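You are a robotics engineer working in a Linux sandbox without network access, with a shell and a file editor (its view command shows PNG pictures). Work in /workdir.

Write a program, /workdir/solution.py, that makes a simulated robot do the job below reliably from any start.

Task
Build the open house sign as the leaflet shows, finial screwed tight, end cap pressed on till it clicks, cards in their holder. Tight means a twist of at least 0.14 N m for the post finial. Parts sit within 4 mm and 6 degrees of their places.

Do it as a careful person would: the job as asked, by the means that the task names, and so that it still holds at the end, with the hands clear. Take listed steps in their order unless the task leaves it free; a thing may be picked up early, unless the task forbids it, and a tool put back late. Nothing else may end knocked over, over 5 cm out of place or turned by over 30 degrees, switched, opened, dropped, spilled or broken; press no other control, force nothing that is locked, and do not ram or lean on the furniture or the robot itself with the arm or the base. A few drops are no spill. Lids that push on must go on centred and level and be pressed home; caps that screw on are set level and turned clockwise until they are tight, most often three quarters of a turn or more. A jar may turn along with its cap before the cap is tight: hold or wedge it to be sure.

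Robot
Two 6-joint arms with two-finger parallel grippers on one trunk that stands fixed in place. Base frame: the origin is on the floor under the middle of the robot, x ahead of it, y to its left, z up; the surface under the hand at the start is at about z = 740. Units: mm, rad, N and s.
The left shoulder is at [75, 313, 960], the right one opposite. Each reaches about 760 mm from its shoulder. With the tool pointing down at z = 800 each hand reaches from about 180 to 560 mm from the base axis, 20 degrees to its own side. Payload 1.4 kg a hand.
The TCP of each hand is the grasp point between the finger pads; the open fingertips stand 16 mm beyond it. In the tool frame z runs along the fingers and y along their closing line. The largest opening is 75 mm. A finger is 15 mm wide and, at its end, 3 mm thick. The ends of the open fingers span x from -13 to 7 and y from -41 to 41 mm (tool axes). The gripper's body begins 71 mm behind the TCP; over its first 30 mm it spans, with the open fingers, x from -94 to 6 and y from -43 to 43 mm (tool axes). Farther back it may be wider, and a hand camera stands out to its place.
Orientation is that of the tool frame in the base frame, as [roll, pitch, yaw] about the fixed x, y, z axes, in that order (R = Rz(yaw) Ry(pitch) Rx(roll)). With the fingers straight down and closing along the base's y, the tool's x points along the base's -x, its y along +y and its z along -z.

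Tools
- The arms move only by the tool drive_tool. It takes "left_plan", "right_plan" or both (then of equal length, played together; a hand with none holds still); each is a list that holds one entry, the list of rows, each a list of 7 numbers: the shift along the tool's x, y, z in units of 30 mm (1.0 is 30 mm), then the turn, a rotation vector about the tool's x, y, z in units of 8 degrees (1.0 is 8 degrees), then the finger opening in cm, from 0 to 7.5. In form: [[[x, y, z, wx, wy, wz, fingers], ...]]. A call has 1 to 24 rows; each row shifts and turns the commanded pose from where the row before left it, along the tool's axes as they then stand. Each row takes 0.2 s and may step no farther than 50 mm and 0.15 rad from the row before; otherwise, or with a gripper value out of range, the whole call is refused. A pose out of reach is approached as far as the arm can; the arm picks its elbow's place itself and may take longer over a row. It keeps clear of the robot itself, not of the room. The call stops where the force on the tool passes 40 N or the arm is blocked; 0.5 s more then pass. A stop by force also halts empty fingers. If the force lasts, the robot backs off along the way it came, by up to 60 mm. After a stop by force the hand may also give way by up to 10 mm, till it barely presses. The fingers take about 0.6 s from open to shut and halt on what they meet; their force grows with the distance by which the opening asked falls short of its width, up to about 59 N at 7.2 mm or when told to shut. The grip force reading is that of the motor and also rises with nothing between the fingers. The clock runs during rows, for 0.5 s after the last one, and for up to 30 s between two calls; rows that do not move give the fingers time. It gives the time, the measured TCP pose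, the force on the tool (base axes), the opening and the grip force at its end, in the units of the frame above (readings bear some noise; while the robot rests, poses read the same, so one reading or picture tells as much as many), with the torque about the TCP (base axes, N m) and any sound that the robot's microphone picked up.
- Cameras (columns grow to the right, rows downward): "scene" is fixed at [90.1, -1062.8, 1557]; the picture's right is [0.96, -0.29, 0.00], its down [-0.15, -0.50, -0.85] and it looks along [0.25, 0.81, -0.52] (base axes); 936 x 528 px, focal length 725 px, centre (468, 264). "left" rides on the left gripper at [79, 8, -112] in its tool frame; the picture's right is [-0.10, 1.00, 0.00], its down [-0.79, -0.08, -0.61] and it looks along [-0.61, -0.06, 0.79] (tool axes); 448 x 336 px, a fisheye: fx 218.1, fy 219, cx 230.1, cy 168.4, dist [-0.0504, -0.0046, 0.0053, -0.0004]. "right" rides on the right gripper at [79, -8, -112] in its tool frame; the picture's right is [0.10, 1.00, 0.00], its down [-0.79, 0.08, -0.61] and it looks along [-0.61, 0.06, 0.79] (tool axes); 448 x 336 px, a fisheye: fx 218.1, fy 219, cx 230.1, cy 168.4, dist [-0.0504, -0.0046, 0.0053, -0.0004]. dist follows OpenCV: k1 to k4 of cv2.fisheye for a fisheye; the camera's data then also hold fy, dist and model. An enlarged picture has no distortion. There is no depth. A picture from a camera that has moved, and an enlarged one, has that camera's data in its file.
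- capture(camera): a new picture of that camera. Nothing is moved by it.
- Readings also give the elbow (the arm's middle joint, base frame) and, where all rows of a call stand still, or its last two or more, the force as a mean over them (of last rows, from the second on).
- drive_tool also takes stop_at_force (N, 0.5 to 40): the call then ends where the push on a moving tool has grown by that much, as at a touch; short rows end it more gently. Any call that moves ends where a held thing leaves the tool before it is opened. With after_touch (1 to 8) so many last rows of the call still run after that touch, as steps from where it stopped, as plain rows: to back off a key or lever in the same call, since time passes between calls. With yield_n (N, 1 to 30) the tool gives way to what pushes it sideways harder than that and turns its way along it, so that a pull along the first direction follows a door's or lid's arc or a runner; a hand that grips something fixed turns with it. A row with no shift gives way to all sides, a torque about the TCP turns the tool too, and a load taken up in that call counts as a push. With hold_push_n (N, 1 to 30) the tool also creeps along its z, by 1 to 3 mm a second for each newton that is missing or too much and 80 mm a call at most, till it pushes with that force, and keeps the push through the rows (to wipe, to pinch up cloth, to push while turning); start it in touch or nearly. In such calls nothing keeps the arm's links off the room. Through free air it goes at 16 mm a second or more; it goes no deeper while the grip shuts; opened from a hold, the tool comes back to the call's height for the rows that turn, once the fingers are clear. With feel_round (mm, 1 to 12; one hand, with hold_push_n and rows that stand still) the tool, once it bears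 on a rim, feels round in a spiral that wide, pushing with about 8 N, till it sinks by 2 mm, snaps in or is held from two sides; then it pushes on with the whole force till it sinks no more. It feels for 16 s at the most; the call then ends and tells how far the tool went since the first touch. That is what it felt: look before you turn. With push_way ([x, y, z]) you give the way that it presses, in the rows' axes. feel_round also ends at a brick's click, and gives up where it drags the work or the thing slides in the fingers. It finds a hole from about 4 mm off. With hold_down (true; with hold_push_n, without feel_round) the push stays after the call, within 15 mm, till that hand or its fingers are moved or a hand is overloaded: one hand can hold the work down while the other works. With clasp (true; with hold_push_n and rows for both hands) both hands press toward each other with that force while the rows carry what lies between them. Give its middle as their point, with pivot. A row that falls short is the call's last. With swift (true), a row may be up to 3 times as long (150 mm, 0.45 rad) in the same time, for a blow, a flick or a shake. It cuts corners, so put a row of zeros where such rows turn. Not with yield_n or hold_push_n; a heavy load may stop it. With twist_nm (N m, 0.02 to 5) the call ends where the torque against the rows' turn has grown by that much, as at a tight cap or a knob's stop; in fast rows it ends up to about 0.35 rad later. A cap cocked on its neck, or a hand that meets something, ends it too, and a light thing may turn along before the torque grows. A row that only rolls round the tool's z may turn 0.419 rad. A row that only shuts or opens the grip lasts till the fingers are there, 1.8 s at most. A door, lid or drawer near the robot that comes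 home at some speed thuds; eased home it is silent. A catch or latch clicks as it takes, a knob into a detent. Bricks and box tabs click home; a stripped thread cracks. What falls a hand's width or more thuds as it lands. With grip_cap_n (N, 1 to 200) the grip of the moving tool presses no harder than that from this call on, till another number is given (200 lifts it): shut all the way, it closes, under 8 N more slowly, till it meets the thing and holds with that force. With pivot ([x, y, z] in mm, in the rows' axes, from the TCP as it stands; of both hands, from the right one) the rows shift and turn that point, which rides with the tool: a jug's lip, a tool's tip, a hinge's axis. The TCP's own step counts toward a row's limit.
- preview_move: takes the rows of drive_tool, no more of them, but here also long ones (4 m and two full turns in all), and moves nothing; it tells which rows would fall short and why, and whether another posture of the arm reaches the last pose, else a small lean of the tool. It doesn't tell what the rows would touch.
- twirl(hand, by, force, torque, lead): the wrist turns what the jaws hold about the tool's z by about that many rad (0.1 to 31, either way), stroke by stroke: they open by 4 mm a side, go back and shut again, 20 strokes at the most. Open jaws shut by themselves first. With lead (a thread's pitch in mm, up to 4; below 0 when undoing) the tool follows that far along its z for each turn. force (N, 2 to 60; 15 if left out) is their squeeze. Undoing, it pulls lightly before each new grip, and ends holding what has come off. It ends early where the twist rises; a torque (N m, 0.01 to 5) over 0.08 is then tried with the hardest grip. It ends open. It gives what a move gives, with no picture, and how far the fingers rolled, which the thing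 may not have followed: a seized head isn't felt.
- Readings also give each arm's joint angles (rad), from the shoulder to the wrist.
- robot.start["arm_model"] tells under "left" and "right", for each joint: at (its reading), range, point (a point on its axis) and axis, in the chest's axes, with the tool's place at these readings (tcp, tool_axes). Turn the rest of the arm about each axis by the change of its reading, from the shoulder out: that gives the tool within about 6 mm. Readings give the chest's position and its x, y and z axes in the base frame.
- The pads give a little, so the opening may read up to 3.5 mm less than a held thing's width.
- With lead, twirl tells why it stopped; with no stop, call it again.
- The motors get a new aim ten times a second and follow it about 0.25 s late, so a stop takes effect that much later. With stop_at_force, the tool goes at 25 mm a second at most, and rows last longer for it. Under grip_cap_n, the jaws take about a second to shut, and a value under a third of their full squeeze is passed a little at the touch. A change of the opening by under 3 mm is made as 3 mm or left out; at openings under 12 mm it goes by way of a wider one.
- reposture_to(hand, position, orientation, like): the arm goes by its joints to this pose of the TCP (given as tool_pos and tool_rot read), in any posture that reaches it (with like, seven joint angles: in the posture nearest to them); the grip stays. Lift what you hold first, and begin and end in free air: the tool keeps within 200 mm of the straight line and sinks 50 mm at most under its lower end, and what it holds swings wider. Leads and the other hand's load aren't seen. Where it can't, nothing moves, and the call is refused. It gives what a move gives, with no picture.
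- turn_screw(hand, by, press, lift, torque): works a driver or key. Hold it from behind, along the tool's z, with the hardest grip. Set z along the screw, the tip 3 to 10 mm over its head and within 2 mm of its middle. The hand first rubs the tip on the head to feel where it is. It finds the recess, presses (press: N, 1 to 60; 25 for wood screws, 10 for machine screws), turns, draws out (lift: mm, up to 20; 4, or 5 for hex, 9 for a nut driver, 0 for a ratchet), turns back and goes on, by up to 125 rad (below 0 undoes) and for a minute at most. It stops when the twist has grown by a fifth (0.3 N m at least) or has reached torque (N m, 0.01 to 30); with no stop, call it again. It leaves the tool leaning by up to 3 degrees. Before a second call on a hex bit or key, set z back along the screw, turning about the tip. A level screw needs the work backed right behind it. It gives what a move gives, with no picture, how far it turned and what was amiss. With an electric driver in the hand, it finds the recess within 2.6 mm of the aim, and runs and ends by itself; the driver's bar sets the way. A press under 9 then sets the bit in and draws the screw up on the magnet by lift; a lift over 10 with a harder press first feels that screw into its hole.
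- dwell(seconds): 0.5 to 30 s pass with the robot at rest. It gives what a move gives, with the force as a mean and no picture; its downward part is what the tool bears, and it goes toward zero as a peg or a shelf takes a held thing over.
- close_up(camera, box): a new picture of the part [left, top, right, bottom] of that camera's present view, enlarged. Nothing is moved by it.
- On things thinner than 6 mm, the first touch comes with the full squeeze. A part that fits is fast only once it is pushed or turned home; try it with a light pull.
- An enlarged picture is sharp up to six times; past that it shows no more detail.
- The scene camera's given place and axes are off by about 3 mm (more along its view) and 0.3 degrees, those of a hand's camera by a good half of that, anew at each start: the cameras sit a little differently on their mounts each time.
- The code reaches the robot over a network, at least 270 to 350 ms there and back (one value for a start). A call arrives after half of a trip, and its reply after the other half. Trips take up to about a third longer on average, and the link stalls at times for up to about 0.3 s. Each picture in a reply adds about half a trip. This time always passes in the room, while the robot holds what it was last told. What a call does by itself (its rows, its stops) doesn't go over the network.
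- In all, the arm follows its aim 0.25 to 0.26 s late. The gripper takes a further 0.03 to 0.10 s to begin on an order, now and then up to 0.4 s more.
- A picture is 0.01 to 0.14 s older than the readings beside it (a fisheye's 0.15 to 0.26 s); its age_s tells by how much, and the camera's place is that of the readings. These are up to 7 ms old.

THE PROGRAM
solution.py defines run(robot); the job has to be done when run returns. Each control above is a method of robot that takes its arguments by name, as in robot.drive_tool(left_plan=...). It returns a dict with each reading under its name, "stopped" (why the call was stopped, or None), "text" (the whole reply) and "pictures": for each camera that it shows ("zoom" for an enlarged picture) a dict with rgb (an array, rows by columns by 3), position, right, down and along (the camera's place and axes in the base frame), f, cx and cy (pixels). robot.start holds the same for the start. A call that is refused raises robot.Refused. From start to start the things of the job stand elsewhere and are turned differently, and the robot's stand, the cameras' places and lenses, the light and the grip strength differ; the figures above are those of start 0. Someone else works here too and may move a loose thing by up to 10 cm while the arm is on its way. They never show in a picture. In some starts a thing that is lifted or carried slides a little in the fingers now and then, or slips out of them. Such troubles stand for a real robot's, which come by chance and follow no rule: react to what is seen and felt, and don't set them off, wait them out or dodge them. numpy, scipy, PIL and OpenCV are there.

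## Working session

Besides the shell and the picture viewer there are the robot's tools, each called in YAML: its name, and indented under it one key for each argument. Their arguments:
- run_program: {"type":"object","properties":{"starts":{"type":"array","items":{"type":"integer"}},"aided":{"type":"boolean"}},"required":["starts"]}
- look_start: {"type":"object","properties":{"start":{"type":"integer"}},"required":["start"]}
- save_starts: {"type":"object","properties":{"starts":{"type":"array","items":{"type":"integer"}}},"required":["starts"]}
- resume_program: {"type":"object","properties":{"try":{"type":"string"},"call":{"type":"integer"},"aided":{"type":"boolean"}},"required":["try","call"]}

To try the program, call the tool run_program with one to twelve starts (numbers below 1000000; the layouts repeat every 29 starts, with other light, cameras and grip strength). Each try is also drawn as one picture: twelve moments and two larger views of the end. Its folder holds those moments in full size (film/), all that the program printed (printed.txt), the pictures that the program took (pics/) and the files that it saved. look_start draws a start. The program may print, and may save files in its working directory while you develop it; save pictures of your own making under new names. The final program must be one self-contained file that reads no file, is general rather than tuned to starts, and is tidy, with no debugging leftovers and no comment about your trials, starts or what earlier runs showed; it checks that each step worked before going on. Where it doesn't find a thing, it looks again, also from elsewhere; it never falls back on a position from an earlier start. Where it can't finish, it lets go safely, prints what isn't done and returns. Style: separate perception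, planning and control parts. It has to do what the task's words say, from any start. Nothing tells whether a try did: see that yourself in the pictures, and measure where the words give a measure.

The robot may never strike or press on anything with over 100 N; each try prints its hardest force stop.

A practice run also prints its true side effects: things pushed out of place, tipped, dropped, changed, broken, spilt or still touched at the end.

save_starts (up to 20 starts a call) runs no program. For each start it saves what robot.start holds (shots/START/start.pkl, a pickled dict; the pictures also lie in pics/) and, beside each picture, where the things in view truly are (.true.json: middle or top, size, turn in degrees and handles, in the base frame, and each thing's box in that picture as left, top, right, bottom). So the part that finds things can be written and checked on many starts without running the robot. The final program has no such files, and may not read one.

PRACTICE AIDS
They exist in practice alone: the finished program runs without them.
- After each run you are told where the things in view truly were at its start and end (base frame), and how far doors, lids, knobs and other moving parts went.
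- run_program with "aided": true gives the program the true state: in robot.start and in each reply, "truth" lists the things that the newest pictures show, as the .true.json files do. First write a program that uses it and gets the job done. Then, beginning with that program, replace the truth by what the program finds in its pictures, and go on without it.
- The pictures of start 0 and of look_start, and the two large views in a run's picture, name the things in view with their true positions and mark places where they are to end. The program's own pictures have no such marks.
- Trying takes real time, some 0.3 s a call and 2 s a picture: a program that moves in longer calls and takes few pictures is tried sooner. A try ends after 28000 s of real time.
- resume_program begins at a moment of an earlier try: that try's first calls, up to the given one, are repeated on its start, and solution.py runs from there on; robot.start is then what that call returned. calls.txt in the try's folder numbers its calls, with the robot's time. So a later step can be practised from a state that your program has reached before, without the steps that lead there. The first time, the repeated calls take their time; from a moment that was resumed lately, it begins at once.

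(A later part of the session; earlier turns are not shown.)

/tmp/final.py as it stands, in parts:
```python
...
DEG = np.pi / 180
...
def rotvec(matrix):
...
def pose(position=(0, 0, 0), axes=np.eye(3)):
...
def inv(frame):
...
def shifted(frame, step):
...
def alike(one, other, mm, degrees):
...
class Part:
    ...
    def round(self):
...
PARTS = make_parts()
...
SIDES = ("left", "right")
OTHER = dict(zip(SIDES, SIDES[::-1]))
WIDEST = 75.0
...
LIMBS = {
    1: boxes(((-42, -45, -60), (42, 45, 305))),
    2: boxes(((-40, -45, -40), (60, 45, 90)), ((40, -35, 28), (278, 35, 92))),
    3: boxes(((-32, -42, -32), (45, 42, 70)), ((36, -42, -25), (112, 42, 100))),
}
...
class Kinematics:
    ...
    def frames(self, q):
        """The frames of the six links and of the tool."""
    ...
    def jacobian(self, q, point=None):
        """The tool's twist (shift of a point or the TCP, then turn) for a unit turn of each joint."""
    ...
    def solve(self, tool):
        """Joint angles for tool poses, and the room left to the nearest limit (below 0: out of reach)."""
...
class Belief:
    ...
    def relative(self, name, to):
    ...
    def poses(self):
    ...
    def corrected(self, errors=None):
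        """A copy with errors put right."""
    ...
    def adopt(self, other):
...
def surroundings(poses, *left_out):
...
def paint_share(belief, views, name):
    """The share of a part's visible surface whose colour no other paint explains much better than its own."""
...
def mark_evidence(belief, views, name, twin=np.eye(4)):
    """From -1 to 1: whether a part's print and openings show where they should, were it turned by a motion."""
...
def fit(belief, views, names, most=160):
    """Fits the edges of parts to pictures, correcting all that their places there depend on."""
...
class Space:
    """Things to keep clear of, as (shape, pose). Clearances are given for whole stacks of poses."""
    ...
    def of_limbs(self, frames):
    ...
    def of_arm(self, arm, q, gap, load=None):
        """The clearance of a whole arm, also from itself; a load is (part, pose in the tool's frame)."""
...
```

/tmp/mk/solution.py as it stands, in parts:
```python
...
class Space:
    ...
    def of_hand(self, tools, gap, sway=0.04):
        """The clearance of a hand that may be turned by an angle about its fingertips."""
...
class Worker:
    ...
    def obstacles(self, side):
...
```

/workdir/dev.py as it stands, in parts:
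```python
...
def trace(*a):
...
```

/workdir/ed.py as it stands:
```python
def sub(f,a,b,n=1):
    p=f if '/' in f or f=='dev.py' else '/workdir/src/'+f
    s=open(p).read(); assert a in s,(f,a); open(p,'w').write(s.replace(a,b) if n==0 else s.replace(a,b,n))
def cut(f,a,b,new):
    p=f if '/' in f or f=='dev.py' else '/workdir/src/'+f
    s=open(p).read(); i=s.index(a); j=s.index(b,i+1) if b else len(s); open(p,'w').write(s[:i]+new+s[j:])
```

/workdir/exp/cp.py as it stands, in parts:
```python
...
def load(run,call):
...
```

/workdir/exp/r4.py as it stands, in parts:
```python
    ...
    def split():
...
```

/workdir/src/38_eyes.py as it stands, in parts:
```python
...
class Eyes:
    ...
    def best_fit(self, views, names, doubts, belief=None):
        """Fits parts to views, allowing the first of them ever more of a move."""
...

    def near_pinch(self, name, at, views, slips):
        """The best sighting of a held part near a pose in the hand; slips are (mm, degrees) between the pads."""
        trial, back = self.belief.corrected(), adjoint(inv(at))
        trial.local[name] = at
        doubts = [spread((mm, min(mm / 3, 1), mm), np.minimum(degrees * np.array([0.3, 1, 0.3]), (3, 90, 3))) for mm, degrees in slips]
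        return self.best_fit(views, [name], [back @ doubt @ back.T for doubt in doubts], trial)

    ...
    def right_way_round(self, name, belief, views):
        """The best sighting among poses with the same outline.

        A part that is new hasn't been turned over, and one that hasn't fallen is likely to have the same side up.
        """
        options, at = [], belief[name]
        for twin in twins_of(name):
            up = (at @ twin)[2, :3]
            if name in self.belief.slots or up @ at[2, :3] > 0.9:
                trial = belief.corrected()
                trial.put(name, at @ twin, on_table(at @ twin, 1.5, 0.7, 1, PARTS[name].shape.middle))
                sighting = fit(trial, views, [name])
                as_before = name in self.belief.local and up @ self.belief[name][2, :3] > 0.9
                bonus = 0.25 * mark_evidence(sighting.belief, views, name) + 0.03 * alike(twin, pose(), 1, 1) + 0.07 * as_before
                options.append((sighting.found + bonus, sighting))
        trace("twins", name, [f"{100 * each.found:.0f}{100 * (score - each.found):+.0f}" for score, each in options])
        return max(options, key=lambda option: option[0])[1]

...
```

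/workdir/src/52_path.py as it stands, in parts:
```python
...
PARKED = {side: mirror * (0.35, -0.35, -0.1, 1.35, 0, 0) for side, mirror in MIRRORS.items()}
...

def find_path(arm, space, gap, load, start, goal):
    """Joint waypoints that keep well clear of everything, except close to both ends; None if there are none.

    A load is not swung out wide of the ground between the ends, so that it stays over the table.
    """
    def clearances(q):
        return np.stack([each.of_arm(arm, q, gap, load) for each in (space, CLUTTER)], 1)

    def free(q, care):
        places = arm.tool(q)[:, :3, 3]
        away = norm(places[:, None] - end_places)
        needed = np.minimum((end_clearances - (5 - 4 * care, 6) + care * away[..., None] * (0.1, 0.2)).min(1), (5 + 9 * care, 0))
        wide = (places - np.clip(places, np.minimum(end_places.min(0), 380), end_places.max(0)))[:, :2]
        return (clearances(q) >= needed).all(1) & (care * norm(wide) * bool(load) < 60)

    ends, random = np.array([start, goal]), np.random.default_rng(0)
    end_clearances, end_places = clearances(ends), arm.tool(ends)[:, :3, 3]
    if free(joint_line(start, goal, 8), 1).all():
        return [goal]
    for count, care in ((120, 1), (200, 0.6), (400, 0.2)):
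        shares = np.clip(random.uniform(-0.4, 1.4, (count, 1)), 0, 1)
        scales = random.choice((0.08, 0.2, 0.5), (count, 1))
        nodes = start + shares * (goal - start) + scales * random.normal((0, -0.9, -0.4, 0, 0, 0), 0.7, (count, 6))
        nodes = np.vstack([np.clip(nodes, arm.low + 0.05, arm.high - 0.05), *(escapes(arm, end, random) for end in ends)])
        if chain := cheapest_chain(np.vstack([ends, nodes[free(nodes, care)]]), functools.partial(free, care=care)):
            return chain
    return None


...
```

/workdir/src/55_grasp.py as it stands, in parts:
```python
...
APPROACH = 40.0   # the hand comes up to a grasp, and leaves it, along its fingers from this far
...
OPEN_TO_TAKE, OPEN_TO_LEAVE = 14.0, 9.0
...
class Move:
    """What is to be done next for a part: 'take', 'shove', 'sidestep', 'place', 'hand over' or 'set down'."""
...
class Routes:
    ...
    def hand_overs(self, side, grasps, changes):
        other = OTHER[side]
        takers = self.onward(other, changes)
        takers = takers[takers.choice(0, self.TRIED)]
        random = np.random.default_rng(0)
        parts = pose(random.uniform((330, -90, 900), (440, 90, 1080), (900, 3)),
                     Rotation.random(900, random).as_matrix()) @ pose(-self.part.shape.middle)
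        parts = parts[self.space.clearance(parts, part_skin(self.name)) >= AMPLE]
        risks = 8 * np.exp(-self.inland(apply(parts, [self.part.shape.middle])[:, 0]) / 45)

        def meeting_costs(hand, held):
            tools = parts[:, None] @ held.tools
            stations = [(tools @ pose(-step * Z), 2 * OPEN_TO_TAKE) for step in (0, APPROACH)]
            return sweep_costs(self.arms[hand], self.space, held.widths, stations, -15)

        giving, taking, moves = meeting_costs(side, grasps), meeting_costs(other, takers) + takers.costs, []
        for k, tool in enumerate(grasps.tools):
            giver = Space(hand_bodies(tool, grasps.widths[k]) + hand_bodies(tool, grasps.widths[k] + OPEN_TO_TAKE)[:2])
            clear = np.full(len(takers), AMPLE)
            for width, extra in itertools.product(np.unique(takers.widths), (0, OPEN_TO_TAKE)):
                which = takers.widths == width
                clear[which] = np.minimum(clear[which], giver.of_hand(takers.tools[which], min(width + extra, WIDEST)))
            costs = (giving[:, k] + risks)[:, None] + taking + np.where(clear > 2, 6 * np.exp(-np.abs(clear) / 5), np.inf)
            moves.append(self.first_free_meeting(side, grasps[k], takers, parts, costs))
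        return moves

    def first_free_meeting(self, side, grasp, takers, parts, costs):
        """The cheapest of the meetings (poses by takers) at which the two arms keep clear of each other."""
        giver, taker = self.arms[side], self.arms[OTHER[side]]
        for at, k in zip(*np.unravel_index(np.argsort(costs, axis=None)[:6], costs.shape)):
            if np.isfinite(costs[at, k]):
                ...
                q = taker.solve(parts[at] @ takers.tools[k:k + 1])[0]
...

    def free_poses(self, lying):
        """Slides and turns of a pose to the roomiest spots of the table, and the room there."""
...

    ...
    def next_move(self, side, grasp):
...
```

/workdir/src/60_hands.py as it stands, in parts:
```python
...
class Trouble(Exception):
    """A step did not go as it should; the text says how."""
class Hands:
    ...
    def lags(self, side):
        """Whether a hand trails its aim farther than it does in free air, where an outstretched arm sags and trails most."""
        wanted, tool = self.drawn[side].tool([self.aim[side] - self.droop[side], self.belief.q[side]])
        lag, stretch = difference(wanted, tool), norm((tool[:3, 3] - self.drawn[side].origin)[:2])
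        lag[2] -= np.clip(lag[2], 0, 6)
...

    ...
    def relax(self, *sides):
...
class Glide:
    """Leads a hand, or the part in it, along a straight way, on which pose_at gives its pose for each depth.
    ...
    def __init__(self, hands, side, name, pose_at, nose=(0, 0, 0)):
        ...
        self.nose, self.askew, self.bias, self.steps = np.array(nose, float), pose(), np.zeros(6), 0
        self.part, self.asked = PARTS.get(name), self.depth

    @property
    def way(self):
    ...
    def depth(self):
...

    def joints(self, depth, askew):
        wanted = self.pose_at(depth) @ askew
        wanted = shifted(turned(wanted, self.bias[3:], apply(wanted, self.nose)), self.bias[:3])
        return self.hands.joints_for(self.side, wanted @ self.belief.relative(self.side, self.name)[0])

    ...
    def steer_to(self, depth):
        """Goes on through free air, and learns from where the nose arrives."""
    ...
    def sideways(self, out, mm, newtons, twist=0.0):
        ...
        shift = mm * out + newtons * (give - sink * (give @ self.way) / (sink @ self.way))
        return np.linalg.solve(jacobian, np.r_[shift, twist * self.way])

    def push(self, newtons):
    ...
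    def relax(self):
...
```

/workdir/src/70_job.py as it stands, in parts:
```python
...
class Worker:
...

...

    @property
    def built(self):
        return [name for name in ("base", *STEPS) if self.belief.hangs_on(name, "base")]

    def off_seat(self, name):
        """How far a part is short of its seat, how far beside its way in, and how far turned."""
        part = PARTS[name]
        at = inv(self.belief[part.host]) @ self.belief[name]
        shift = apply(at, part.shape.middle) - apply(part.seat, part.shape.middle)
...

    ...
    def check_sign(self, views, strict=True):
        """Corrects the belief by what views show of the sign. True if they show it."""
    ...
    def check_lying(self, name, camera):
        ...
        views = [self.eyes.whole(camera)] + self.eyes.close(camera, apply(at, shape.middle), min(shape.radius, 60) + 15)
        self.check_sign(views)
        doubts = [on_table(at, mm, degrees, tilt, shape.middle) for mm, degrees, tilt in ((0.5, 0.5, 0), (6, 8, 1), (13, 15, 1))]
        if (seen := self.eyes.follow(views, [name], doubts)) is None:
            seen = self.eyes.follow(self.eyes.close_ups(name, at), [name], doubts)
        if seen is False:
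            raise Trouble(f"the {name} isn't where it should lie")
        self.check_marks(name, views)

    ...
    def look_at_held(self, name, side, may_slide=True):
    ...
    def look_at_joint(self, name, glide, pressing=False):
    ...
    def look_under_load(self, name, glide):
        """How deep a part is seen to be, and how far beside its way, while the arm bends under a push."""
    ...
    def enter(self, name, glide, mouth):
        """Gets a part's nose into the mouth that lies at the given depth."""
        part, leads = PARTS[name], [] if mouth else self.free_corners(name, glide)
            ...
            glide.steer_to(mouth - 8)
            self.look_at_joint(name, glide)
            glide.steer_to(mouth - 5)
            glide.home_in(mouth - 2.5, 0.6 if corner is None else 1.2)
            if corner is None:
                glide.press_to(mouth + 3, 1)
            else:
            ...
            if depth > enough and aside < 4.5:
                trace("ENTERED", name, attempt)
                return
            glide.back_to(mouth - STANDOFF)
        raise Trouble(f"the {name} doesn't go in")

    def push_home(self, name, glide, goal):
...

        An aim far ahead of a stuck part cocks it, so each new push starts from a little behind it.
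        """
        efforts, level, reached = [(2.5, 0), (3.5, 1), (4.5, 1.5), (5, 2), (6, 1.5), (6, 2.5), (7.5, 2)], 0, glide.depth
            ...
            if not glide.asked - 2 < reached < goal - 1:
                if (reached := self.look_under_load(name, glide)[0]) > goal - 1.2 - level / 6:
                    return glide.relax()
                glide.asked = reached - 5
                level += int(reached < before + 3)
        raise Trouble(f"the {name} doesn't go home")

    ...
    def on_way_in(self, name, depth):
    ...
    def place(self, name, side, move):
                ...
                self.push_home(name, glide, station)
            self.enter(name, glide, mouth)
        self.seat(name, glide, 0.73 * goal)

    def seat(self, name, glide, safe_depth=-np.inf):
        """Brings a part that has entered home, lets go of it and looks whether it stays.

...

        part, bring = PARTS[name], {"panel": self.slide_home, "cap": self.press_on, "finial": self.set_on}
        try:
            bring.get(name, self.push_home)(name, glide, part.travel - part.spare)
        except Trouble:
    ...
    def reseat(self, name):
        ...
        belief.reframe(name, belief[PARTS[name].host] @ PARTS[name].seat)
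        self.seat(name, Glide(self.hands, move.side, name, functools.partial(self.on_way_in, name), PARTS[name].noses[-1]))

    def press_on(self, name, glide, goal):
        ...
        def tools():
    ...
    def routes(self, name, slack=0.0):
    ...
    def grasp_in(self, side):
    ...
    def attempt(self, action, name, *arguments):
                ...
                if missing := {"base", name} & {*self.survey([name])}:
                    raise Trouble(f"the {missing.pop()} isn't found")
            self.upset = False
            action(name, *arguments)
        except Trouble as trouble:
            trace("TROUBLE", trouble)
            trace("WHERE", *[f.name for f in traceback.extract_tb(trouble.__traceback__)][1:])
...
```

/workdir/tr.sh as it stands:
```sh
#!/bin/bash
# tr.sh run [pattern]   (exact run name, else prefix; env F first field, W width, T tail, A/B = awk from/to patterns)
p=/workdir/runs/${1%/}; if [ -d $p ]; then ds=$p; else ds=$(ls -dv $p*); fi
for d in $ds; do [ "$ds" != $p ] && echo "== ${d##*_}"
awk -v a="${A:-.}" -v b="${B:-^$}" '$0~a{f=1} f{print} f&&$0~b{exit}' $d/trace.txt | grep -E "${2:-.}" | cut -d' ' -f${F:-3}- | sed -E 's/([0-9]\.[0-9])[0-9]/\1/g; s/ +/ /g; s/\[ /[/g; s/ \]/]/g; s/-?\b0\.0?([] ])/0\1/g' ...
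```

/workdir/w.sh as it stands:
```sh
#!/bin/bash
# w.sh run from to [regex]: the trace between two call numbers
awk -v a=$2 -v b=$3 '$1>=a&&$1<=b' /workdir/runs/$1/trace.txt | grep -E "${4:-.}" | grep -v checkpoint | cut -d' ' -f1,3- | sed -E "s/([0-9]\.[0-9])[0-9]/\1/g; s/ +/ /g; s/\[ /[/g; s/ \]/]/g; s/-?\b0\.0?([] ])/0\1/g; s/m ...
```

View /workdir/v/a.png

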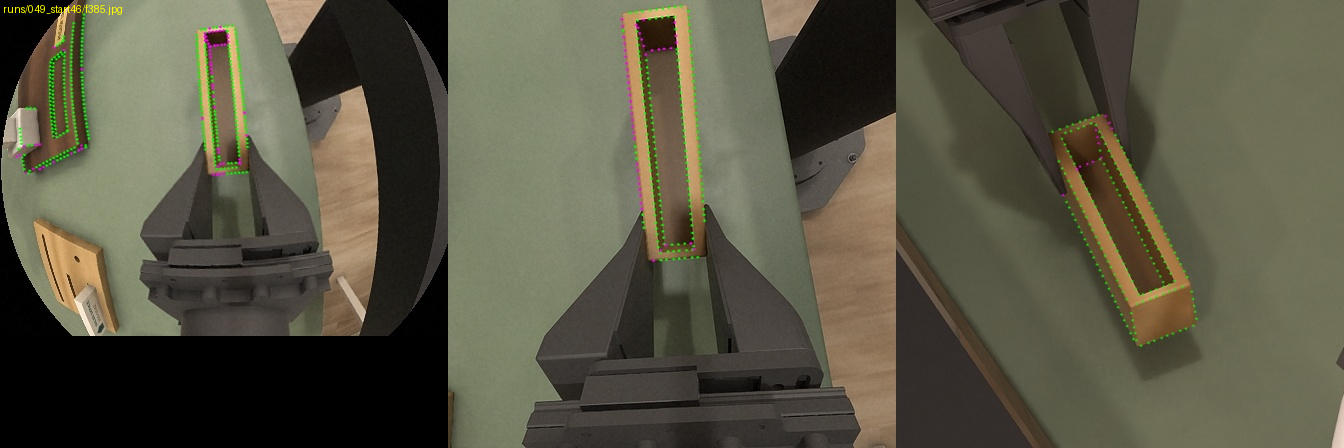

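```bash
cd /workdir && cat > /tmp/e.py <<'EOF'
from ed import *
sub('src/60_hands.py','''        self.part, self.asked = PARTS.get(name), self.depth
''','''        self.part, self.asked = PARTS.get(name), self.depth
        self.entry = None  # the hand's pose on the part, from before the part was caught in its seat
''')
sub('src/60_hands.py','''    def joints(self, depth, askew):
''','''    @property
    def hold(self):
        """The hand's pose on the part. What the seat bends is not followed, for the bending would then grow and grow."""
        hold, along = self.belief.relative(self.side, self.name)[0], self.way @ self.pose_at(0)[:3, :3]
        return hold if self.entry is None else shifted(self.entry, along * (along @ (hold - self.entry)[:3, 3]))

    def joints(self, depth, askew):
''')
sub('src/60_hands.py','wanted @ self.belief.relative(self.side, self.name)[0])','wanted @ self.hold)')
sub('src/60_hands.py','''        return np.linalg.solve(jacobian, np.r_[shift, twist * self.way])
''','''        damping = np.diag([300, 300, 300, 0, 0, 0])  # keeps a nearly straight elbow from flapping
        return jacobian.T @ np.linalg.solve(jacobian @ jacobian.T + damping, np.r_[shift, twist * self.way])
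''')
sub('src/70_job.py','''        """Gets a part's nose into the mouth that lies at the given depth."""''','''        """Gets a part's nose into the mouth that lies at the given depth, and gives the hold that it had just before."""''')
sub('src/70_job.py','''            self.look_at_joint(name, glide)
            glide.steer_to(mouth - 5)
''','''            self.look_at_joint(name, glide)
            hold = glide.hold
            glide.steer_to(mouth - 5)
''')
sub('src/70_job.py','''                trace("ENTERED", name, attempt)
                return
''','''                trace("ENTERED", name, attempt)
                return hold
''')
sub('src/70_job.py','''            self.enter(name, glide, mouth)
        self.seat(name, glide, 0.73 * goal)
''','''            hold = self.enter(name, glide, mouth)
        self.seat(name, glide, hold, 0.73 * goal)
''')
sub('src/70_job.py','''    def seat(self, name, glide, safe_depth=-np.inf):
        """Brings a part that has entered home, lets go''','''    def seat(self, name, glide, hold, safe_depth=-np.inf):
        """Brings a part that has entered home in a given hold, lets go''')
sub('src/70_job.py','''"finial": self.set_on}
        try:''','''"finial": self.set_on}
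        glide.entry = hold
        try:''')
sub('src/70_job.py','''        self.seat(name, Glide(self.hands, move.side, name, functools.partial(self.on_way_in, name), PARTS[name].noses[-1]))
''','''        glide = Glide(self.hands, move.side, name, functools.partial(self.on_way_in, name), PARTS[name].noses[-1])
        self.seat(name, glide, glide.hold)
''')
sub('src/70_job.py','''        An aim far ahead of a stuck part cocks it, so each new push starts from a little behind it.
''','''        An aim far ahead of a stuck part cocks it, so each new push starts from a little behind it. One
        that stays stuck well down in an upright way is left to its weight.
''')
sub('src/70_job.py','''                if (reached := self.look_under_load(name, glide)[0]) > goal - 1.2 - level / 6:
                    return glide.relax()
                glide.asked = reached - 5
                level += int(reached < before + 3)
''','''                reached = self.look_under_load(name, glide)[0]
                stuck = reached < before + 3
                if reached > goal - 1.2 - level / 6 or stuck and level and glide.way[2] < -0.9 and reached > 16:
                    return glide.relax()
                glide.asked, level = reached - 5, level + int(stuck)
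''')
sub('src/70_job.py','''            self.check_sign(views)
            slides =''','''            self.check_sign(views)
            for name in names:
                if name != "finial" and self.off_seat(name)[0] > 5:
                    self.eyes.consider(views, name, PARTS[name].seat)
            slides =''')
sub('src/38_eyes.py','''    def near_pinch(''','''    def consider(self, views, name, at):
        """Moves a part to another pose on its parent, if views show it better there."""
        trial = self.belief.corrected()
        trial.local[name] = at
        if fit(trial, views, [name]).merit > fit(self.belief, views, [name]).merit:
            self.belief.adopt(trial)

    def shows_faintly(self, views, name, doubt):
        """Whether a part whose edges are dim from glare or shade has stayed; the belief is then corrected."""
        sighting = self.best_fit(views, [name], [doubt])
        if stayed := sighting.found > 0.2 and paint_share(sighting.belief, views, name) > 0.5 and sighting.weakest > 0.08:
            self.belief.adopt(sighting.belief)
        return bool(stayed)

    def near_pinch(''')
sub('src/70_job.py','''        if seen is False:
''','''        if seen is False and not self.eyes.shows_faintly(views, name, doubts[0]):
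''')
sub('src/70_job.py','''                    raise Trouble(f"the {missing.pop()} isn't found")
''','''                    raise Trouble(f"the {missing.pop()} isn't found")
                if (side := self.belief.parent[name]) in SIDES:
                    with contextlib.suppress(Trouble):
                        self.look_at_held(name, side)
''')
sub('src/38_eyes.py','''                as_before = name in self.belief.local and up @ self.belief[name][2, :3] > 0.9
                bonus = 0.25 * mark_evidence(sighting.belief, views, name) + 0.03 * alike(twin, pose(), 1, 1) + 0.07 * as_before
''','''                bonus = 0.25 * mark_evidence(sighting.belief, views, name) + 0.03 * alike(twin, pose(), 1, 1)
                if name in self.belief.local:
                    bonus += 0.07 * (up @ self.belief[name][2, :3] > 0.9) + 0.05 * alike(at @ twin, self.belief[name], 150, 60)
''')
sub('src/55_grasp.py','''            moves.append(self.first_free_meeting(side, grasps[k], takers, parts, costs))
''','''            moves.append(self.first_free_meeting(side, grasps[k], takers, parts, costs, len(grasps) == 1))
''')
cut('src/55_grasp.py','    def first_free_meeting(','    def free_poses(','''    def first_free_meeting(self, side, grasp, takers, parts, costs, at_hand):
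        """The cheapest of the meetings (poses by takers) at which the two arms keep clear of each other.

        If the meeting is at hand, the taker's whole way to it is looked for.
        """
        giver, taker = self.arms[side], self.arms[OTHER[side]]
        for at in np.argsort(costs.min(1, initial=np.inf))[:16 if at_hand else 6]:
            if not np.isfinite(costs[at]).any():
                break
            k = costs[at].argmin()
            bodies = giver.bodies(giver.solve(parts[at] @ grasp.tools[0])[0], grasp.widths[0])
            q = taker.solve(parts[at] @ takers.tools[k] @ pose(np.outer((0, -APPROACH), Z)))[0]
            if min(*Space(bodies).of_limbs(taker.frames(q)), *Space(bodies[:len(LIMBS)]).of_arm(taker, q, WIDEST)) > 12:
                things = bodies + surroundings({**self.poses, self.name: parts[at]})
                if not at_hand or find_path(taker, Space(things), WIDEST, None, PARKED[OTHER[side]], q[1], 2):
                    return Move("hand over", costs[at, k] + self.CHANGE_COST, parts[at], OTHER[side], takers[k],
                                min(takers.widths[k] + OPEN_TO_TAKE, WIDEST))
        return Move("hand over", np.inf)

''')
sub('src/52_path.py','def find_path(arm, space, gap, load, start, goal):','def find_path(arm, space, gap, load, start, goal, rounds=3):')
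sub('src/52_path.py','((120, 1), (200, 0.6), (400, 0.2)):','((120, 1), (200, 0.6), (400, 0.2))[:rounds]:')
sub('src/52_path.py','''so that it stays over the table.
''','''so that it stays over the table. Each
    round of the search takes less care than the one before.
''')
EOF
PYTHONPATH=/workdir python3 /tmp/e.py; ./go.sh -; cd exp; python3 - <<'EOF'
from cp import *
import time
for c in (262,324):
    w=load('049_start52',c); t=time.time(); m=w.routes('panel').next_move('left',w.grasp_in('left')); print(m.kind,m.cost,m.part[:3,3],time.time()-t)
EOF
cd ..; for k in 42 43; do n=$(grep -m1 "turned too far" runs/049_start$k/trace.txt | cut -d' ' -f1); W=110 H=14 ./w.sh 049_start$k $((n-45)) $((n+60)) 'MOVE|held|TROUBLE|panel n' ; done
```

```text
hand over 31.25134476687754 [ 415.32  -42.39 1015.23] 5.1174705028533936
hand over 30.872850130704997 [ 415.32  -42.39 1015.23] 4.5564258098602295
428 MOVE panel take left 17.1 
431 #194 panel n243 f73 w56 1.2mm 0.2deg
436 #196 panel n200 f72 w57 0.9mm 0.1deg
443 #198 panel n209 f67 w55 1.4mm 0.8deg
443 held [0.5 0 0 0.5 0.2 -0.5]
443 MOVE panel hand over left 17.3 
449 #199 panel n324 f53 w45 0.4mm 0.1deg
455 #200 panel n290 f54 w43 0.1mm 0.0deg
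462 #202 panel n276 f54 w42 2.0mm 0.5deg
462 MOVE panel place right 9.6 
468 #204 panel n377 f60 w50 0.2mm 0.3deg
468 TROUBLE the panel has turned too far in the hand
479 #210 panel n77 f53 w33 0.0mm 0.1deg
506 MOVE panel hand over right 22.2 
361 MOVE panel take left 16.9 
364 #188 panel n185 f73 w58 1.4mm 0.2deg
369 #190 panel n186 f72 w56 0.6mm 0.2deg
375 #192 panel n296 f63 w37 0.9mm 0.1deg
375 held [0.3 0.5 -0.4 0 0 0]
375 MOVE panel hand over left 15.2 
381 #193 panel n204 f69 w52 0.2mm 0.2deg
387 #194 panel n209 f64 w52 0.1mm 0.2deg
396 #196 panel n256 f66 w46 0.5mm 0.3deg
396 MOVE panel place right 8.1 
402 #198 panel n439 f62 w53 0.2mm 0.3deg
402 TROUBLE the panel has turned too far in the hand
412 #204 panel n139 f52 w43 0.7mm 0.1deg
422 MOVE panel hand over right 26.1 
```

```bash
cd /workdir/exp; python3 - <<'EOF'
from cp import *
for run,cs in (('049_start42',(462,468)),('049_start43',(396,402))):
  for c in cs:
    w=load(run,c); B=w.belief; a=B.arms['right']; T=inv(B.local['panel']); print(c,T[:3,3],T[:3,2],B['arm'][:3,3],rotvec(B['arm'][:3,:3]@B['base'][:3,:3].T)/DEG)
    for d in (-15,70,156):
        t=w.on_way_in('panel',d)@T; q,r=a.solve(t); print('   ',d,q,r.round(3),Space(surroundings(B.poses(),'panel')).of_arm(a,q[None],B.gap['right']+9*(d>100)).round(1), a.solve(t@pose(-40*Z))[1].round(3))
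EOF
cd ..; W=110 H=14 ./w.sh 049_start42 468 650 'MOVE|PLACED';W=110 H=14 ./w.sh 049_start43 402 750 'MOVE|PLACED|TROUB|WHERE|LAG'
```

```text
462 [ 52.19  -0.02 106.27] [-0.  0. -1.] [ 503.79 -152.7   924.53] [1.61 0.38 1.02]
    -15 [-0.24  0.9  -0.74  1.43  0.   -1.87] 0.104 [25.] -0.119
    70 [-0.07  0.8  -0.56  1.36  0.01 -1.69] 0.181 [1.9] 0.001
    156 [ 0.12  0.79 -0.56  1.35  0.01 -1.5 ] 0.185 [6.4] 0.007
468 [ 52.19  -0.07 106.35] [-0. -0. -1.] [ 503.89 -152.19  924.7 ] [1.91 0.82 1.24]
    -15 [-0.24  0.92 -0.77  1.45  0.   -1.87] 0.081 [25.] -0.163
    70 [-0.07  0.81 -0.59  1.37  0.01 -1.69] 0.161 [1.9] -0.024
    156 [ 0.12  0.8  -0.58  1.37  0.01 -1.51] 0.165 [6.4] -0.019
396 [ 52.09   0.07 106.18] [-0.49 -0.   -0.87] [546.5   39.92 924.19] [ 1.74 -1.2   0.56]
    -15 [-0.19  1.11 -0.94  1.52  0.55  1.42] 0.012 [25.] -0.194
    70 [-0.02  0.98 -0.7   1.31  0.56  1.62] 0.177 [19.1] 0.037
    156 [ 0.16  0.96 -0.68  1.2   0.55  1.82] 0.192 [6.1] 0.12
402 [ 52.29   0.03 106.03] [-0.5  -0.   -0.87] [546.81  40.07 924.29] [ 1.7  -0.63  0.73]
    -15 [-0.19  1.15 -1.01  1.57  0.55  1.41] -0.035 [25.] -0.206
    70 [-0.02  1.   -0.74  1.34  0.56  1.61] 0.155 [19.3] -0.005
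    156 [ 0.16  0.98 -0.71  1.23  0.56  1.81] 0.173 [6.1] 0.098
506 MOVE panel hand over right 22.2 
527 MOVE panel hand over left 13.2 
545 MOVE panel place right 5.6 
646 PLACED panel -1.8 0.7 0.5
646 MOVE cap take right 10.2 
402 TROUBLE the panel has turned too far in the hand
402 WHERE place
422 MOVE panel hand over right 26.1 
445 MOVE panel place left 2.5 
526 PLACED panel -0.3 0.7 0.5
526 MOVE cap take right 5.9 
540 MOVE cap place right 1.8 
541 LAG [-12.1 -7.7 -9.6 -1.6 1.4 -0.1] [0.3 -0.3 -0.1 1.3 0 0] [0.6 -1.3 -2.0]
543 LAG [-8.2 -6.5 -7.5 -1.6 1.8 0] [0.3 -0.3 -0.1 1.3 0 0] [1.6 -0.9 2.0]
544 TROUBLE the left hand met something
544 WHERE place make_room travel go_if_free go check_free
545 LAG [-8.8 -6.2 -7.8 -1.7 1.9 0.5] [0.3 -0.3 -0.1 1.3 0 0] [-0.6 1.5 1.1]
547 LAG [-9.4 -5.9 -8. -1.8 1.9 0.6] [0.3 -0.3 -0.1 1.3 0 0] [0.8 2.3 2.8]
549 LAG [-8.0 1.1 0 1.0 1.9 -0.2] [-0.1 0.6 -0.3 1.4 0.5 1.6] [-5.1 0.9 -2.1]
```

```bash
cd /workdir; cat > /tmp/e.py <<'EOF'
from ed import *
sub('src/60_hands.py','''        wanted, tool = self.drawn[side].tool([self.aim[side] - self.droop[side], self.belief.q[side]])
''','''        droop = np.clip(self.aim[side] - self.belief.q[side], np.minimum(self.droop[side], 0), np.maximum(self.droop[side], 0))
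        wanted, tool = self.drawn[side].tool([self.aim[side] - droop, self.belief.q[side]])
''')
EOF
PYTHONPATH=/workdir python3 /tmp/e.py; n=$(grep -m1 "sign isn't" runs/049_start52/trace.txt | cut -d' ' -f1); W=130 H=24 ./w.sh 049_start52 $((n-25)) $((n+30)) 'MOVE|TROUB|WHERE|base|cap|RECAL'; n=$(grep -m1 "another way" runs/049_start52/trace.txt | cut -d' ' -f1); W=130 H=30 ./w.sh 049_start52 $((n-90)) $((n+100)) 'MOVE|TROUB|WHERE|FIND|twins'; echo; n=$(grep "met something" runs/049_start50/trace.txt | tail -1| cut -d' ' -f1); W=130 H=24 ./w.sh 049_start50 $((n-25)) $((n+3)) 'MOVE|TROUB|WHERE|LAG|steer'; echo; F=1 ./tr.sh 049_start51 'MOVE rider|BASE'
```

```text
584 #281 base++++ n972 f44 w38 2.7mm 0.3deg
584 #282 cap n193 f54 w22 0.3mm 0.5deg
591 #283 base++++ n966 f44 w37 2.0mm 0.3deg
591 #284 cap n179 f54 w21 0.2mm 0.1deg
599 #285 base++++ n975 f44 w35 0.3mm 0.2deg
599 #286 cap n180 f56 w20 0.1mm 0.2deg
599 ENTERED cap 0
603 #287 base++++ n322 f14 w50 1.6mm 0.2deg
603 TROUBLE the sign isnt where it was
603 WHERE place seat press_on hold_post come_up_to_sign come_up look check_sign
609 #288 base++++ n980 f49 w52 0.6mm 0.2deg
615 #291 base++++ n1294 f43 w34 1.7mm 0.3deg
620 #293 base++++ n483 f63 w55 0.2mm 0.0deg
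620 #294 base++++ n47 f52 w50 0.1mm 0.1deg
620 #295 base++++ n279 f62 w51
620 #296 cap n35 f72 w49 0.1mm 0.1deg
631 MOVE cap place right 1.6 
1095 twins holder [78+0 78+0 82+0 82+3 51+0 36-19 36-19 52+0]
1097 twins holder [32-19 32-19 44+0 44+3 77+0 82+0 82+0 76+0]
1099 FIND holder 0 0.8 off 2mm 90deg
1101 MOVE holder take right 14.3 
1104 TROUBLE the holder isnt where it should lie
1104 WHERE take come_up check_lying
1124 twins holder [65+7 66+0 73+7 75+3 54+0 37-19 37-19 54+0]
1128 FIND holder 0 0.5 off 2mm 90deg
1136 FIND holder 14 0.5 off 2mm 90deg
1149 twins holder [83+7 81+0 84+7 83+3 49+0 37-18 37-18 50+0]
1151 twins holder [38-17 38-18 51+0 50+3 83+7 84+0 81+7 84+0]
1153 twins holder [49+0 50+0 35-18 37-15 84+0 82+7 83+0 82+7]
1153 FIND holder 0 0.7 off 3mm 90deg
1153 MOVE holder take right 13.9 
1170 MOVE holder hand over right 11.3 
1181 twins holder [85+0 84+0 65-10 65-0 53+0 45+0 45+12 51+0]
1181 TROUBLE the holder is another way round than it seemed
1181 WHERE hand_over come_up look check_held check_marks
1198 MOVE holder hand over right 12.5 
1220 MOVE holder place left 2.6 
1254 MOVE cards take left 9.3 
1268 MOVE cards place left 6.4 

1184 LAG [-31.5 -91.3 -253.8 -54.7 7.2 9.8] [0.9 0 0.2 0.1 -0.2 -0.7] [-1.9 -0.6 -0.7]
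1187 LAG [-31.3 -90.2 -249.2 -54.3 6.7 9.9] [0.9 0 0.2 0.1 -0.2 -0.7] [0.3 0.6 2.2]
1188 TROUBLE the right hand met something
1188 WHERE install review inspect watch <genexpr> go_if_free go check_free
1190 LAG [26.5 219.5 -164.1 -54.2 7.3 9.0] [-0.1 -0.4 0.2 -0.2 0.5 0.7] [-2.3 -0.8 -3.9]

49 343s BASE [-42. 0 21.]
49 366s MOVE rider shove None inf 2.0 staging
84 430s MOVE rider shove None inf 2.0 staging
276 833s MOVE rider shove None inf 2.0 staging
308 884s MOVE rider shove None inf 2.0 staging
686 1593s MOVE rider sidestep None 12.2 2.0 
732 1698s MOVE rider take right 7.7 
749 1718s MOVE rider place right 1.2 
```

```bash
cd /workdir; awk '$1>=1181&&$1<=1196' runs/049_start50/trace.txt | grep -v fit# | sed 's/stops so far: 2 the hardest at 52 N//; s/  */ /g' | cut -c1-330; sed -n 1182,1194p runs/049_start50/calls.txt; cd exp; python3 - <<'EOF'
from cp import *
w=load('049_start50',1188); B=w.belief; print(w.last_goal,B.q,w.hands.aim, w.hands.droop); print(np.array(w.trail['right'])[::3]); print(B['right'][:3,3],B['left'][:3,3])
EOF
cd ..; python3 sheet.py v/a.png 1 0.8 runs/049_start52/f{285,287}.jpg
```

```text
1182 2762s SIGN {'post': '-0.0/0.9', 'peg': '-0.2/0.2', 'finial': '0.3/0.1'} true po+0.4 ar-0.1 pa+0.0 ri+1.9z929
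1183 2765s TEXT drive_tool stops so far: 2, the hardest at 52 N
1184 2765s TEXT drive_tool stops so far: 2, the hardest at 52 N
1184 2765s LAG [ -31.51 -91.39 -253.84 -54.77 7.2 9.89] [ 0.91 -0.05 0.27 0.17 -0.29 -0.76] [-1.9, -0.6, -0.7]
1185 2766s TEXT reposture_to stops so far: 2, the hardest at 52 N
1186 2766s TEXT drive_tool stops so far: 2, the hardest at 52 N
1187 2767s TEXT drive_tool stops so far: 2, the hardest at 52 N
1187 2767s LAG [ -31.37 -90.21 -249.22 -54.35 6.78 9.98] [ 0.91 -0.05 0.28 0.17 -0.28 -0.76] [0.3, 0.6, 2.2]
1188 2768s TEXT drive_tool stops so far: 2, the hardest at 52 N
1188 2768s TROUBLE the right hand met something
1188 2768s WHERE install review inspect watch <genexpr> go_if_free go check_free
1188 2768s checkpoint trouble
1189 2770s TEXT drive_tool stops so far: 2, the hardest at 52 N
1190 2772s TEXT drive_tool stops so far: 2, the hardest at 52 N
1190 2772s LAG [ 26.57 219.58 -164.13 -54.25 7.31 9.06] [-0.12 -0.47 0.25 -0.23 0.52 0.74] [-2.3, -0.8, -3.9]
1191 2773s TEXT reposture_to stops so far: 2, the hardest at 52 N
1192 2776s TEXT drive_tool stops so far: 2, the hardest at 52 N
1193 2777s TEXT drive_tool stops so far: 2, the hardest at 52 N
1194 2778s TEXT drive_tool stops so far: 2, the hardest at 52 N
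1195 2780s TEXT drive_tool stops so far: 2, the hardest at 52 N
1196 2782s TEXT drive_tool stops so far: 2, the hardest at 52 N
1182 1852.6 s close_up
1183 1859.2 s drive_tool
1184 1860.3 s drive_tool
1185 1861.3 s reposture_to
1186 1862.3 s drive_tool
1187 1863.3 s drive_tool
1188 1866.0 s drive_tool
1189 1871.7 s drive_tool
1190 1875.9 s drive_tool
1191 1876.9 s reposture_to
1192 1882.6 s drive_tool
1193 1885.6 s drive_tool
1194 1888.0 s drive_tool
('left', array([-0.54,  1.04, -0.6 ,  0.99, -0.52, -1.79])) {'left': array([-0.5 ,  1.05, -0.59,  1.  , -0.53, -1.73]), 'right': array([ 0.45, -0.46,  0.22,  0.02,  0.02, -0.16])} {'left': array([-0.5 ,  1.04, -0.59,  1.  , -0.54, -1.72]), 'right': array([ 0.91, -0.05,  0.28,  0.17, -0.27, -0.76])} {'left': array([ 0.  , -0.  ,  0.  , -0.01, -0.  , -0.  ]), 'right': array([-0.  , -0.  ,  0.  , -0.  ,  0.01, -0.01])}
[[ 0.17  0.25 -0.02  0.63  0.38  0.51]
 [ 0.37  0.13 -0.02  0.52  0.23  0.24]
 [ 0.57  0.   -0.01  0.4   0.07 -0.03]
 [ 0.77 -0.12 -0.01  0.29 -0.09 -0.3 ]
 [ 0.91 -0.2  -0.    0.22 -0.19 -0.48]
 [ 0.92 -0.06  0.21  0.18 -0.28 -0.71]
 [ 0.92  0.08  0.43  0.13 -0.37 -0.93]
 [ 0.93  0.23  0.64  0.09 -0.45 -1.16]]
[ 397.26 -141.76 1313.62] [457.3  -51.15 836.57]
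```

View /workdir/v/a.png

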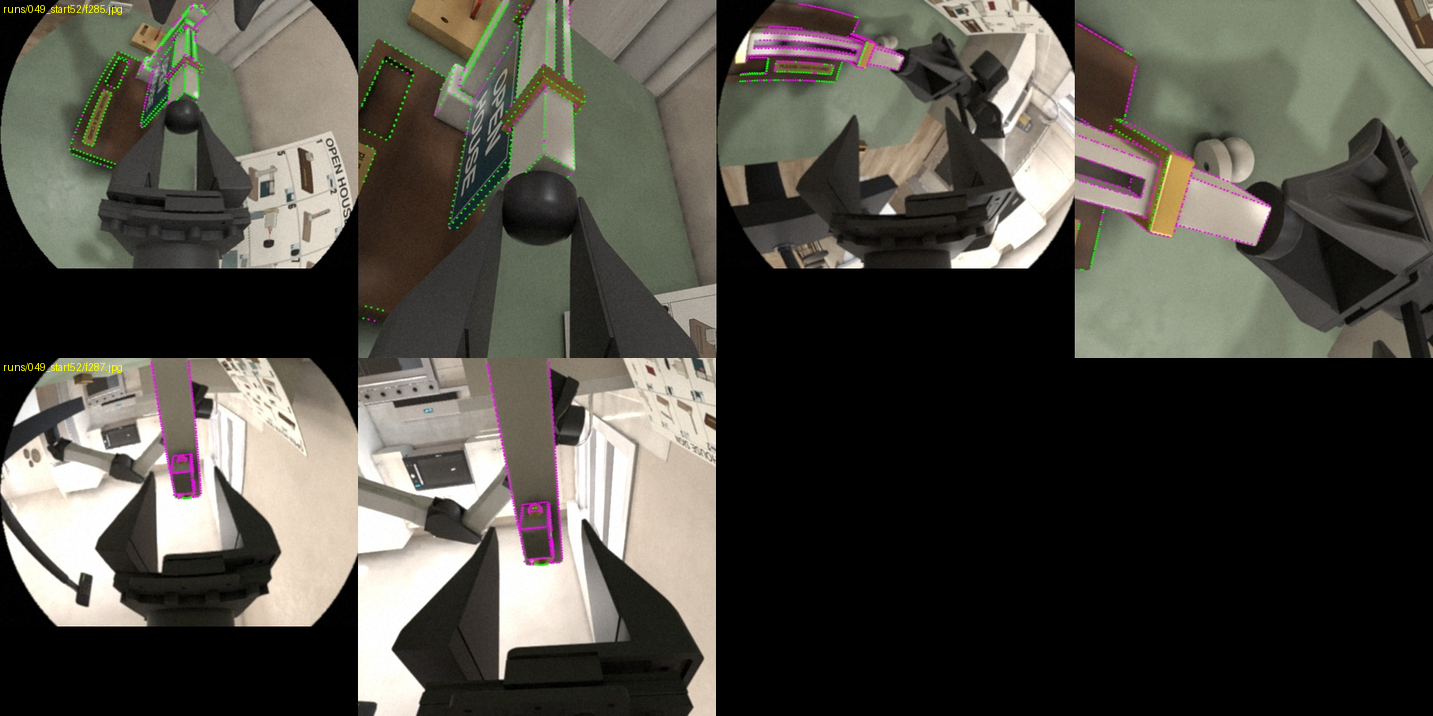

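```bash
cd /workdir/exp; python3 - <<'EOF'
from cp import *
import solution as S
w=load('049_start52',603); print(np.array(w.eyes.tones['left']).T)
w=load('049_start50',1188); B=w.belief; a=B.arms['right']; S.AMPLE=200.
names=['table','stand']+[n for n in B.poses()]+['L1','L2','L3','f','f','palm','boom']; ob=w.obstacles('right')
for q in np.array(w.trail['right'])[10:]:
    print(q,a.tool(q)[:3,3].round(),sorted([(round(x),n) for n,x in zip(names,[min(Space([o]).of_hand(a.tool(q[None]),75,0)[0],Space([o]).of_limbs(a.frames(q[None]))[0]+8) for o in ob])])[:4])
EOF
cd ..; sed -n 1,75p src/30_view.py; grep -hE "LAG" runs/04[6-9]*/trace.txt | python3 -c "
import sys,re
for l in sys.stdin:
    v=[float(x) for x in re.findall(r'-?\d+\.?\d*',l.split('LAG')[1])]
    if sum(x*x for x in v[:3])>25**2 and sum(x*x for x in v[-3:])<64: print(re.sub(' +',' ',l),end='')"
```

```text
[[-0.07 -0.07 -0.07 -0.07 -0.07 -0.39 -0.39 -0.4  -0.39 -0.4 ]
 [-0.18 -0.19 -0.19 -0.19 -0.19  0.08  0.08  0.07  0.08  0.07]
 [ 4.81  4.89  4.84  4.88  4.8   4.65  4.65  4.65  4.65  4.65]]
[ 0.84 -0.16 -0.    0.26 -0.14 -0.39] [ 384.    3. 1248.] [(85, 'L2'), (86, 'stand'), (114, 'L1'), (138, 'boom')]
[ 0.91 -0.2  -0.    0.22 -0.19 -0.48] [ 364.    6. 1275.] [(80, 'stand'), (94, 'L2'), (110, 'L1'), (150, 'boom')]
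[ 0.91 -0.2  -0.    0.22 -0.19 -0.48] [ 364.    6. 1275.] [(80, 'stand'), (94, 'L2'), (110, 'L1'), (150, 'boom')]
[ 0.91 -0.16  0.07  0.2  -0.22 -0.56] [ 379.   14. 1227.] [(63, 'L2'), (79, 'stand'), (89, 'L1'), (132, 'boom')]
[ 0.91 -0.11  0.14  0.19 -0.25 -0.63] [ 390.   18. 1179.] [(34, 'L2'), (67, 'L1'), (87, 'L3'), (90, 'stand')]
[ 0.92 -0.06  0.21  0.18 -0.28 -0.71] [ 397.   18. 1131.] [(34, 'L2'), (48, 'L1'), (50, 'L3'), (84, 'stand')]
[ 0.92 -0.01  0.29  0.16 -0.31 -0.78] [ 402.   13. 1084.] [(31, 'L2'), (32, 'L1'), (39, 'L3'), (70, 'boom')]
[ 0.92  0.03  0.36  0.15 -0.34 -0.86] [ 403.    5. 1039.] [(31, 'L2'), (34, 'L1'), (36, 'L3'), (61, 'palm')]
[ 0.92  0.08  0.43  0.13 -0.37 -0.93] [401.  -7. 997.] [(27, 'L2'), (30, 'boom'), (34, 'palm'), (37, 'L3')]
[ 0.92  0.13  0.5   0.12 -0.39 -1.01] [396. -22. 956.] [(17, 'boom'), (30, 'L2'), (33, 'palm'), (35, 'f')]
[ 0.93  0.18  0.57  0.1  -0.42 -1.08] [388. -40. 919.] [(20, 'boom'), (28, 'palm'), (30, 'f'), (44, 'L2')]
[ 0.93  0.23  0.64  0.09 -0.45 -1.16] [379. -60. 885.] [(25, 'palm'), (29, 'f'), (34, 'boom'), (49, 'f')]
[ 0.93  0.27  0.72  0.08 -0.48 -1.23] [367. -83. 854.] [(32, 'f'), (34, 'palm'), (50, 'cards'), (51, 'boom')]
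# ======================================================================================
# Perception: pictures and colours
# ======================================================================================

# For each paint: its log red/green and log blue/green beyond those of the table (mean and
# covariance), and the range of its brightness as a multiple of the table's.
PALETTE = np.array([np.concatenate(row) for _, row in sorted({
    GREEN: ((0.0, 0.0), (0.03, 0.035, 0.0), (0.25, 1.5)),
    WHITE: ((0.115, 0.10), (0.035, 0.045, 0.2), (0.48, 3.0)),
    BROWN: ((0.35, -0.07), (0.08, 0.08, -0.5), (0.15, 0.85)),
    TAN: ((0.30, -0.26), (0.06, 0.1, -0.6), (0.36, 1.6)),
    BRASS: ((0.3, -0.55), (0.1, 0.22, -0.3), (0.12, 2.4)),
    TEAL: ((-0.25, 0.15), (0.17, 0.08, -0.6), (0.25, 1.0)),
    RED: ((0.85, -0.12), (0.26, 0.16, -0.3), (0.3, 1.6)),
    BLACK: ((0.11, 0.1), (0.055, 0.075, 0.2), (0.1, 0.55)),
    LABEL: ((0.25, -0.31), (0.05, 0.09, -0.3), (0.55, 1.8)),
    ANY: ((0.0, 0.0), (99, 99, 0.0), (1e-3, 1e3)),
}.items())], np.float32)


def tone(rgb):
    """Log red/green, log blue/green and log brightness."""
    logs = np.log(rgb + np.float32(4))
    return np.stack([logs[..., 0] - logs[..., 1], logs[..., 2] - logs[..., 1], np.log(rgb.mean(-1) + 4)], -1)


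def camera_pose(data):
    axes = np.array([data["right"], data["down"], data["along"]]).T
    return pose(data["position"], Rotation.from_matrix(axes).as_matrix())


class Picture:
    """A picture with its lens; points are given in the camera's frame."""

    def __init__(self, data, table_tone=None):
        self.rgb = np.asarray(data["rgb"], np.float32)
        self.size = np.array(self.rgb.shape[1::-1])
        self.focal = np.array([data["f"], data.get("fy", data["f"])])
        self.centre = np.array([data["cx"], data["cy"]]) - 0.5
        self.bulge = np.r_[data["dist"][::-1], 1] if data.get("model") == "fisheye" else None
        self.table_tone = self.find_table_tone(table_tone)

    def find_table_tone(self, expected):
        """The tone of the green table top, against which the other colours are judged."""
        tones = tone(cv2.resize(self.rgb, None, fx=0.2, fy=0.2, interpolation=cv2.INTER_AREA)).reshape(-1, 3)
        tones = tones[tones[:, 2] > min(np.log(45), np.median(tones[:, 2]) - 0.01)]
        if expected is None:
            greenness = -1.5 * tones[:, 0] - 0.5 * tones[:, 1] - np.abs(tones[:, 0] - tones[:, 1]) / 4
            expected = np.median(tones[greenness >= np.percentile(greenness, 92)], 0)
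        green = norm(tones[:, :2] - expected[:2]) < 0.06
        if green.mean() < 0.04:
            return np.r_[expected[:2], np.log(105)]
        return np.r_[np.median(tones[green, :2], 0), np.percentile(tones[green, 2], 65)]

    def likeness(self, rgb, paints):
        """From 0 to 1: how well colours agree with paints."""
        mean_a, mean_b, wide_a, wide_b, tie, darkest, brightest = np.moveaxis(PALETTE[paints], -1, 0)
        tones = tone(rgb) - self.table_tone.astype(np.float32)
        grain = 1.2 / (rgb.mean(-1) + 4)
        a, b = (tones[..., 0] - mean_a) / np.hypot(wide_a, grain), (tones[..., 1] - mean_b) / np.hypot(wide_b, grain)
        shade = np.maximum(np.maximum(np.log(darkest) - tones[..., 2], tones[..., 2] - np.log(brightest)), 0)
        misfit = (a * a + b * b - 2 * tie * a * b) / (1 - tie * tie) + (shade / 0.12) ** 2
        return 1 / (1 + (misfit / 9) ** 2)

    def project(self, points):
        if self.bulge is None:
            flat = points[..., :2] / np.maximum(points[..., 2:], 1e-3)
        else:
            angle = np.arctan2(norm(points[..., :2]), points[..., 2])
            flat = unit(points[..., :2]) * (angle * np.polyval(self.bulge, np.minimum(angle, 1.6) ** 2))[..., None]
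        return flat * self.focal + self.centre

    def rays(self, pixels):
        flat = (pixels - self.centre) / self.focal
        if self.bulge is None:
1184 2765s LAG [ -31.51 -91.39 -253.84 -54.77 7.2 9.89] [ 0.91 -0.05 0.27 0.17 -0.29 -0.76] [-1.9, -0.6, -0.7]
1187 2767s LAG [ -31.37 -90.21 -249.22 -54.35 6.78 9.98] [ 0.91 -0.05 0.28 0.17 -0.28 -0.76] [0.3, 0.6, 2.2]
1190 2772s LAG [ 26.57 219.58 -164.13 -54.25 7.31 9.06] [-0.12 -0.47 0.25 -0.23 0.52 0.74] [-2.3, -0.8, -3.9]
```

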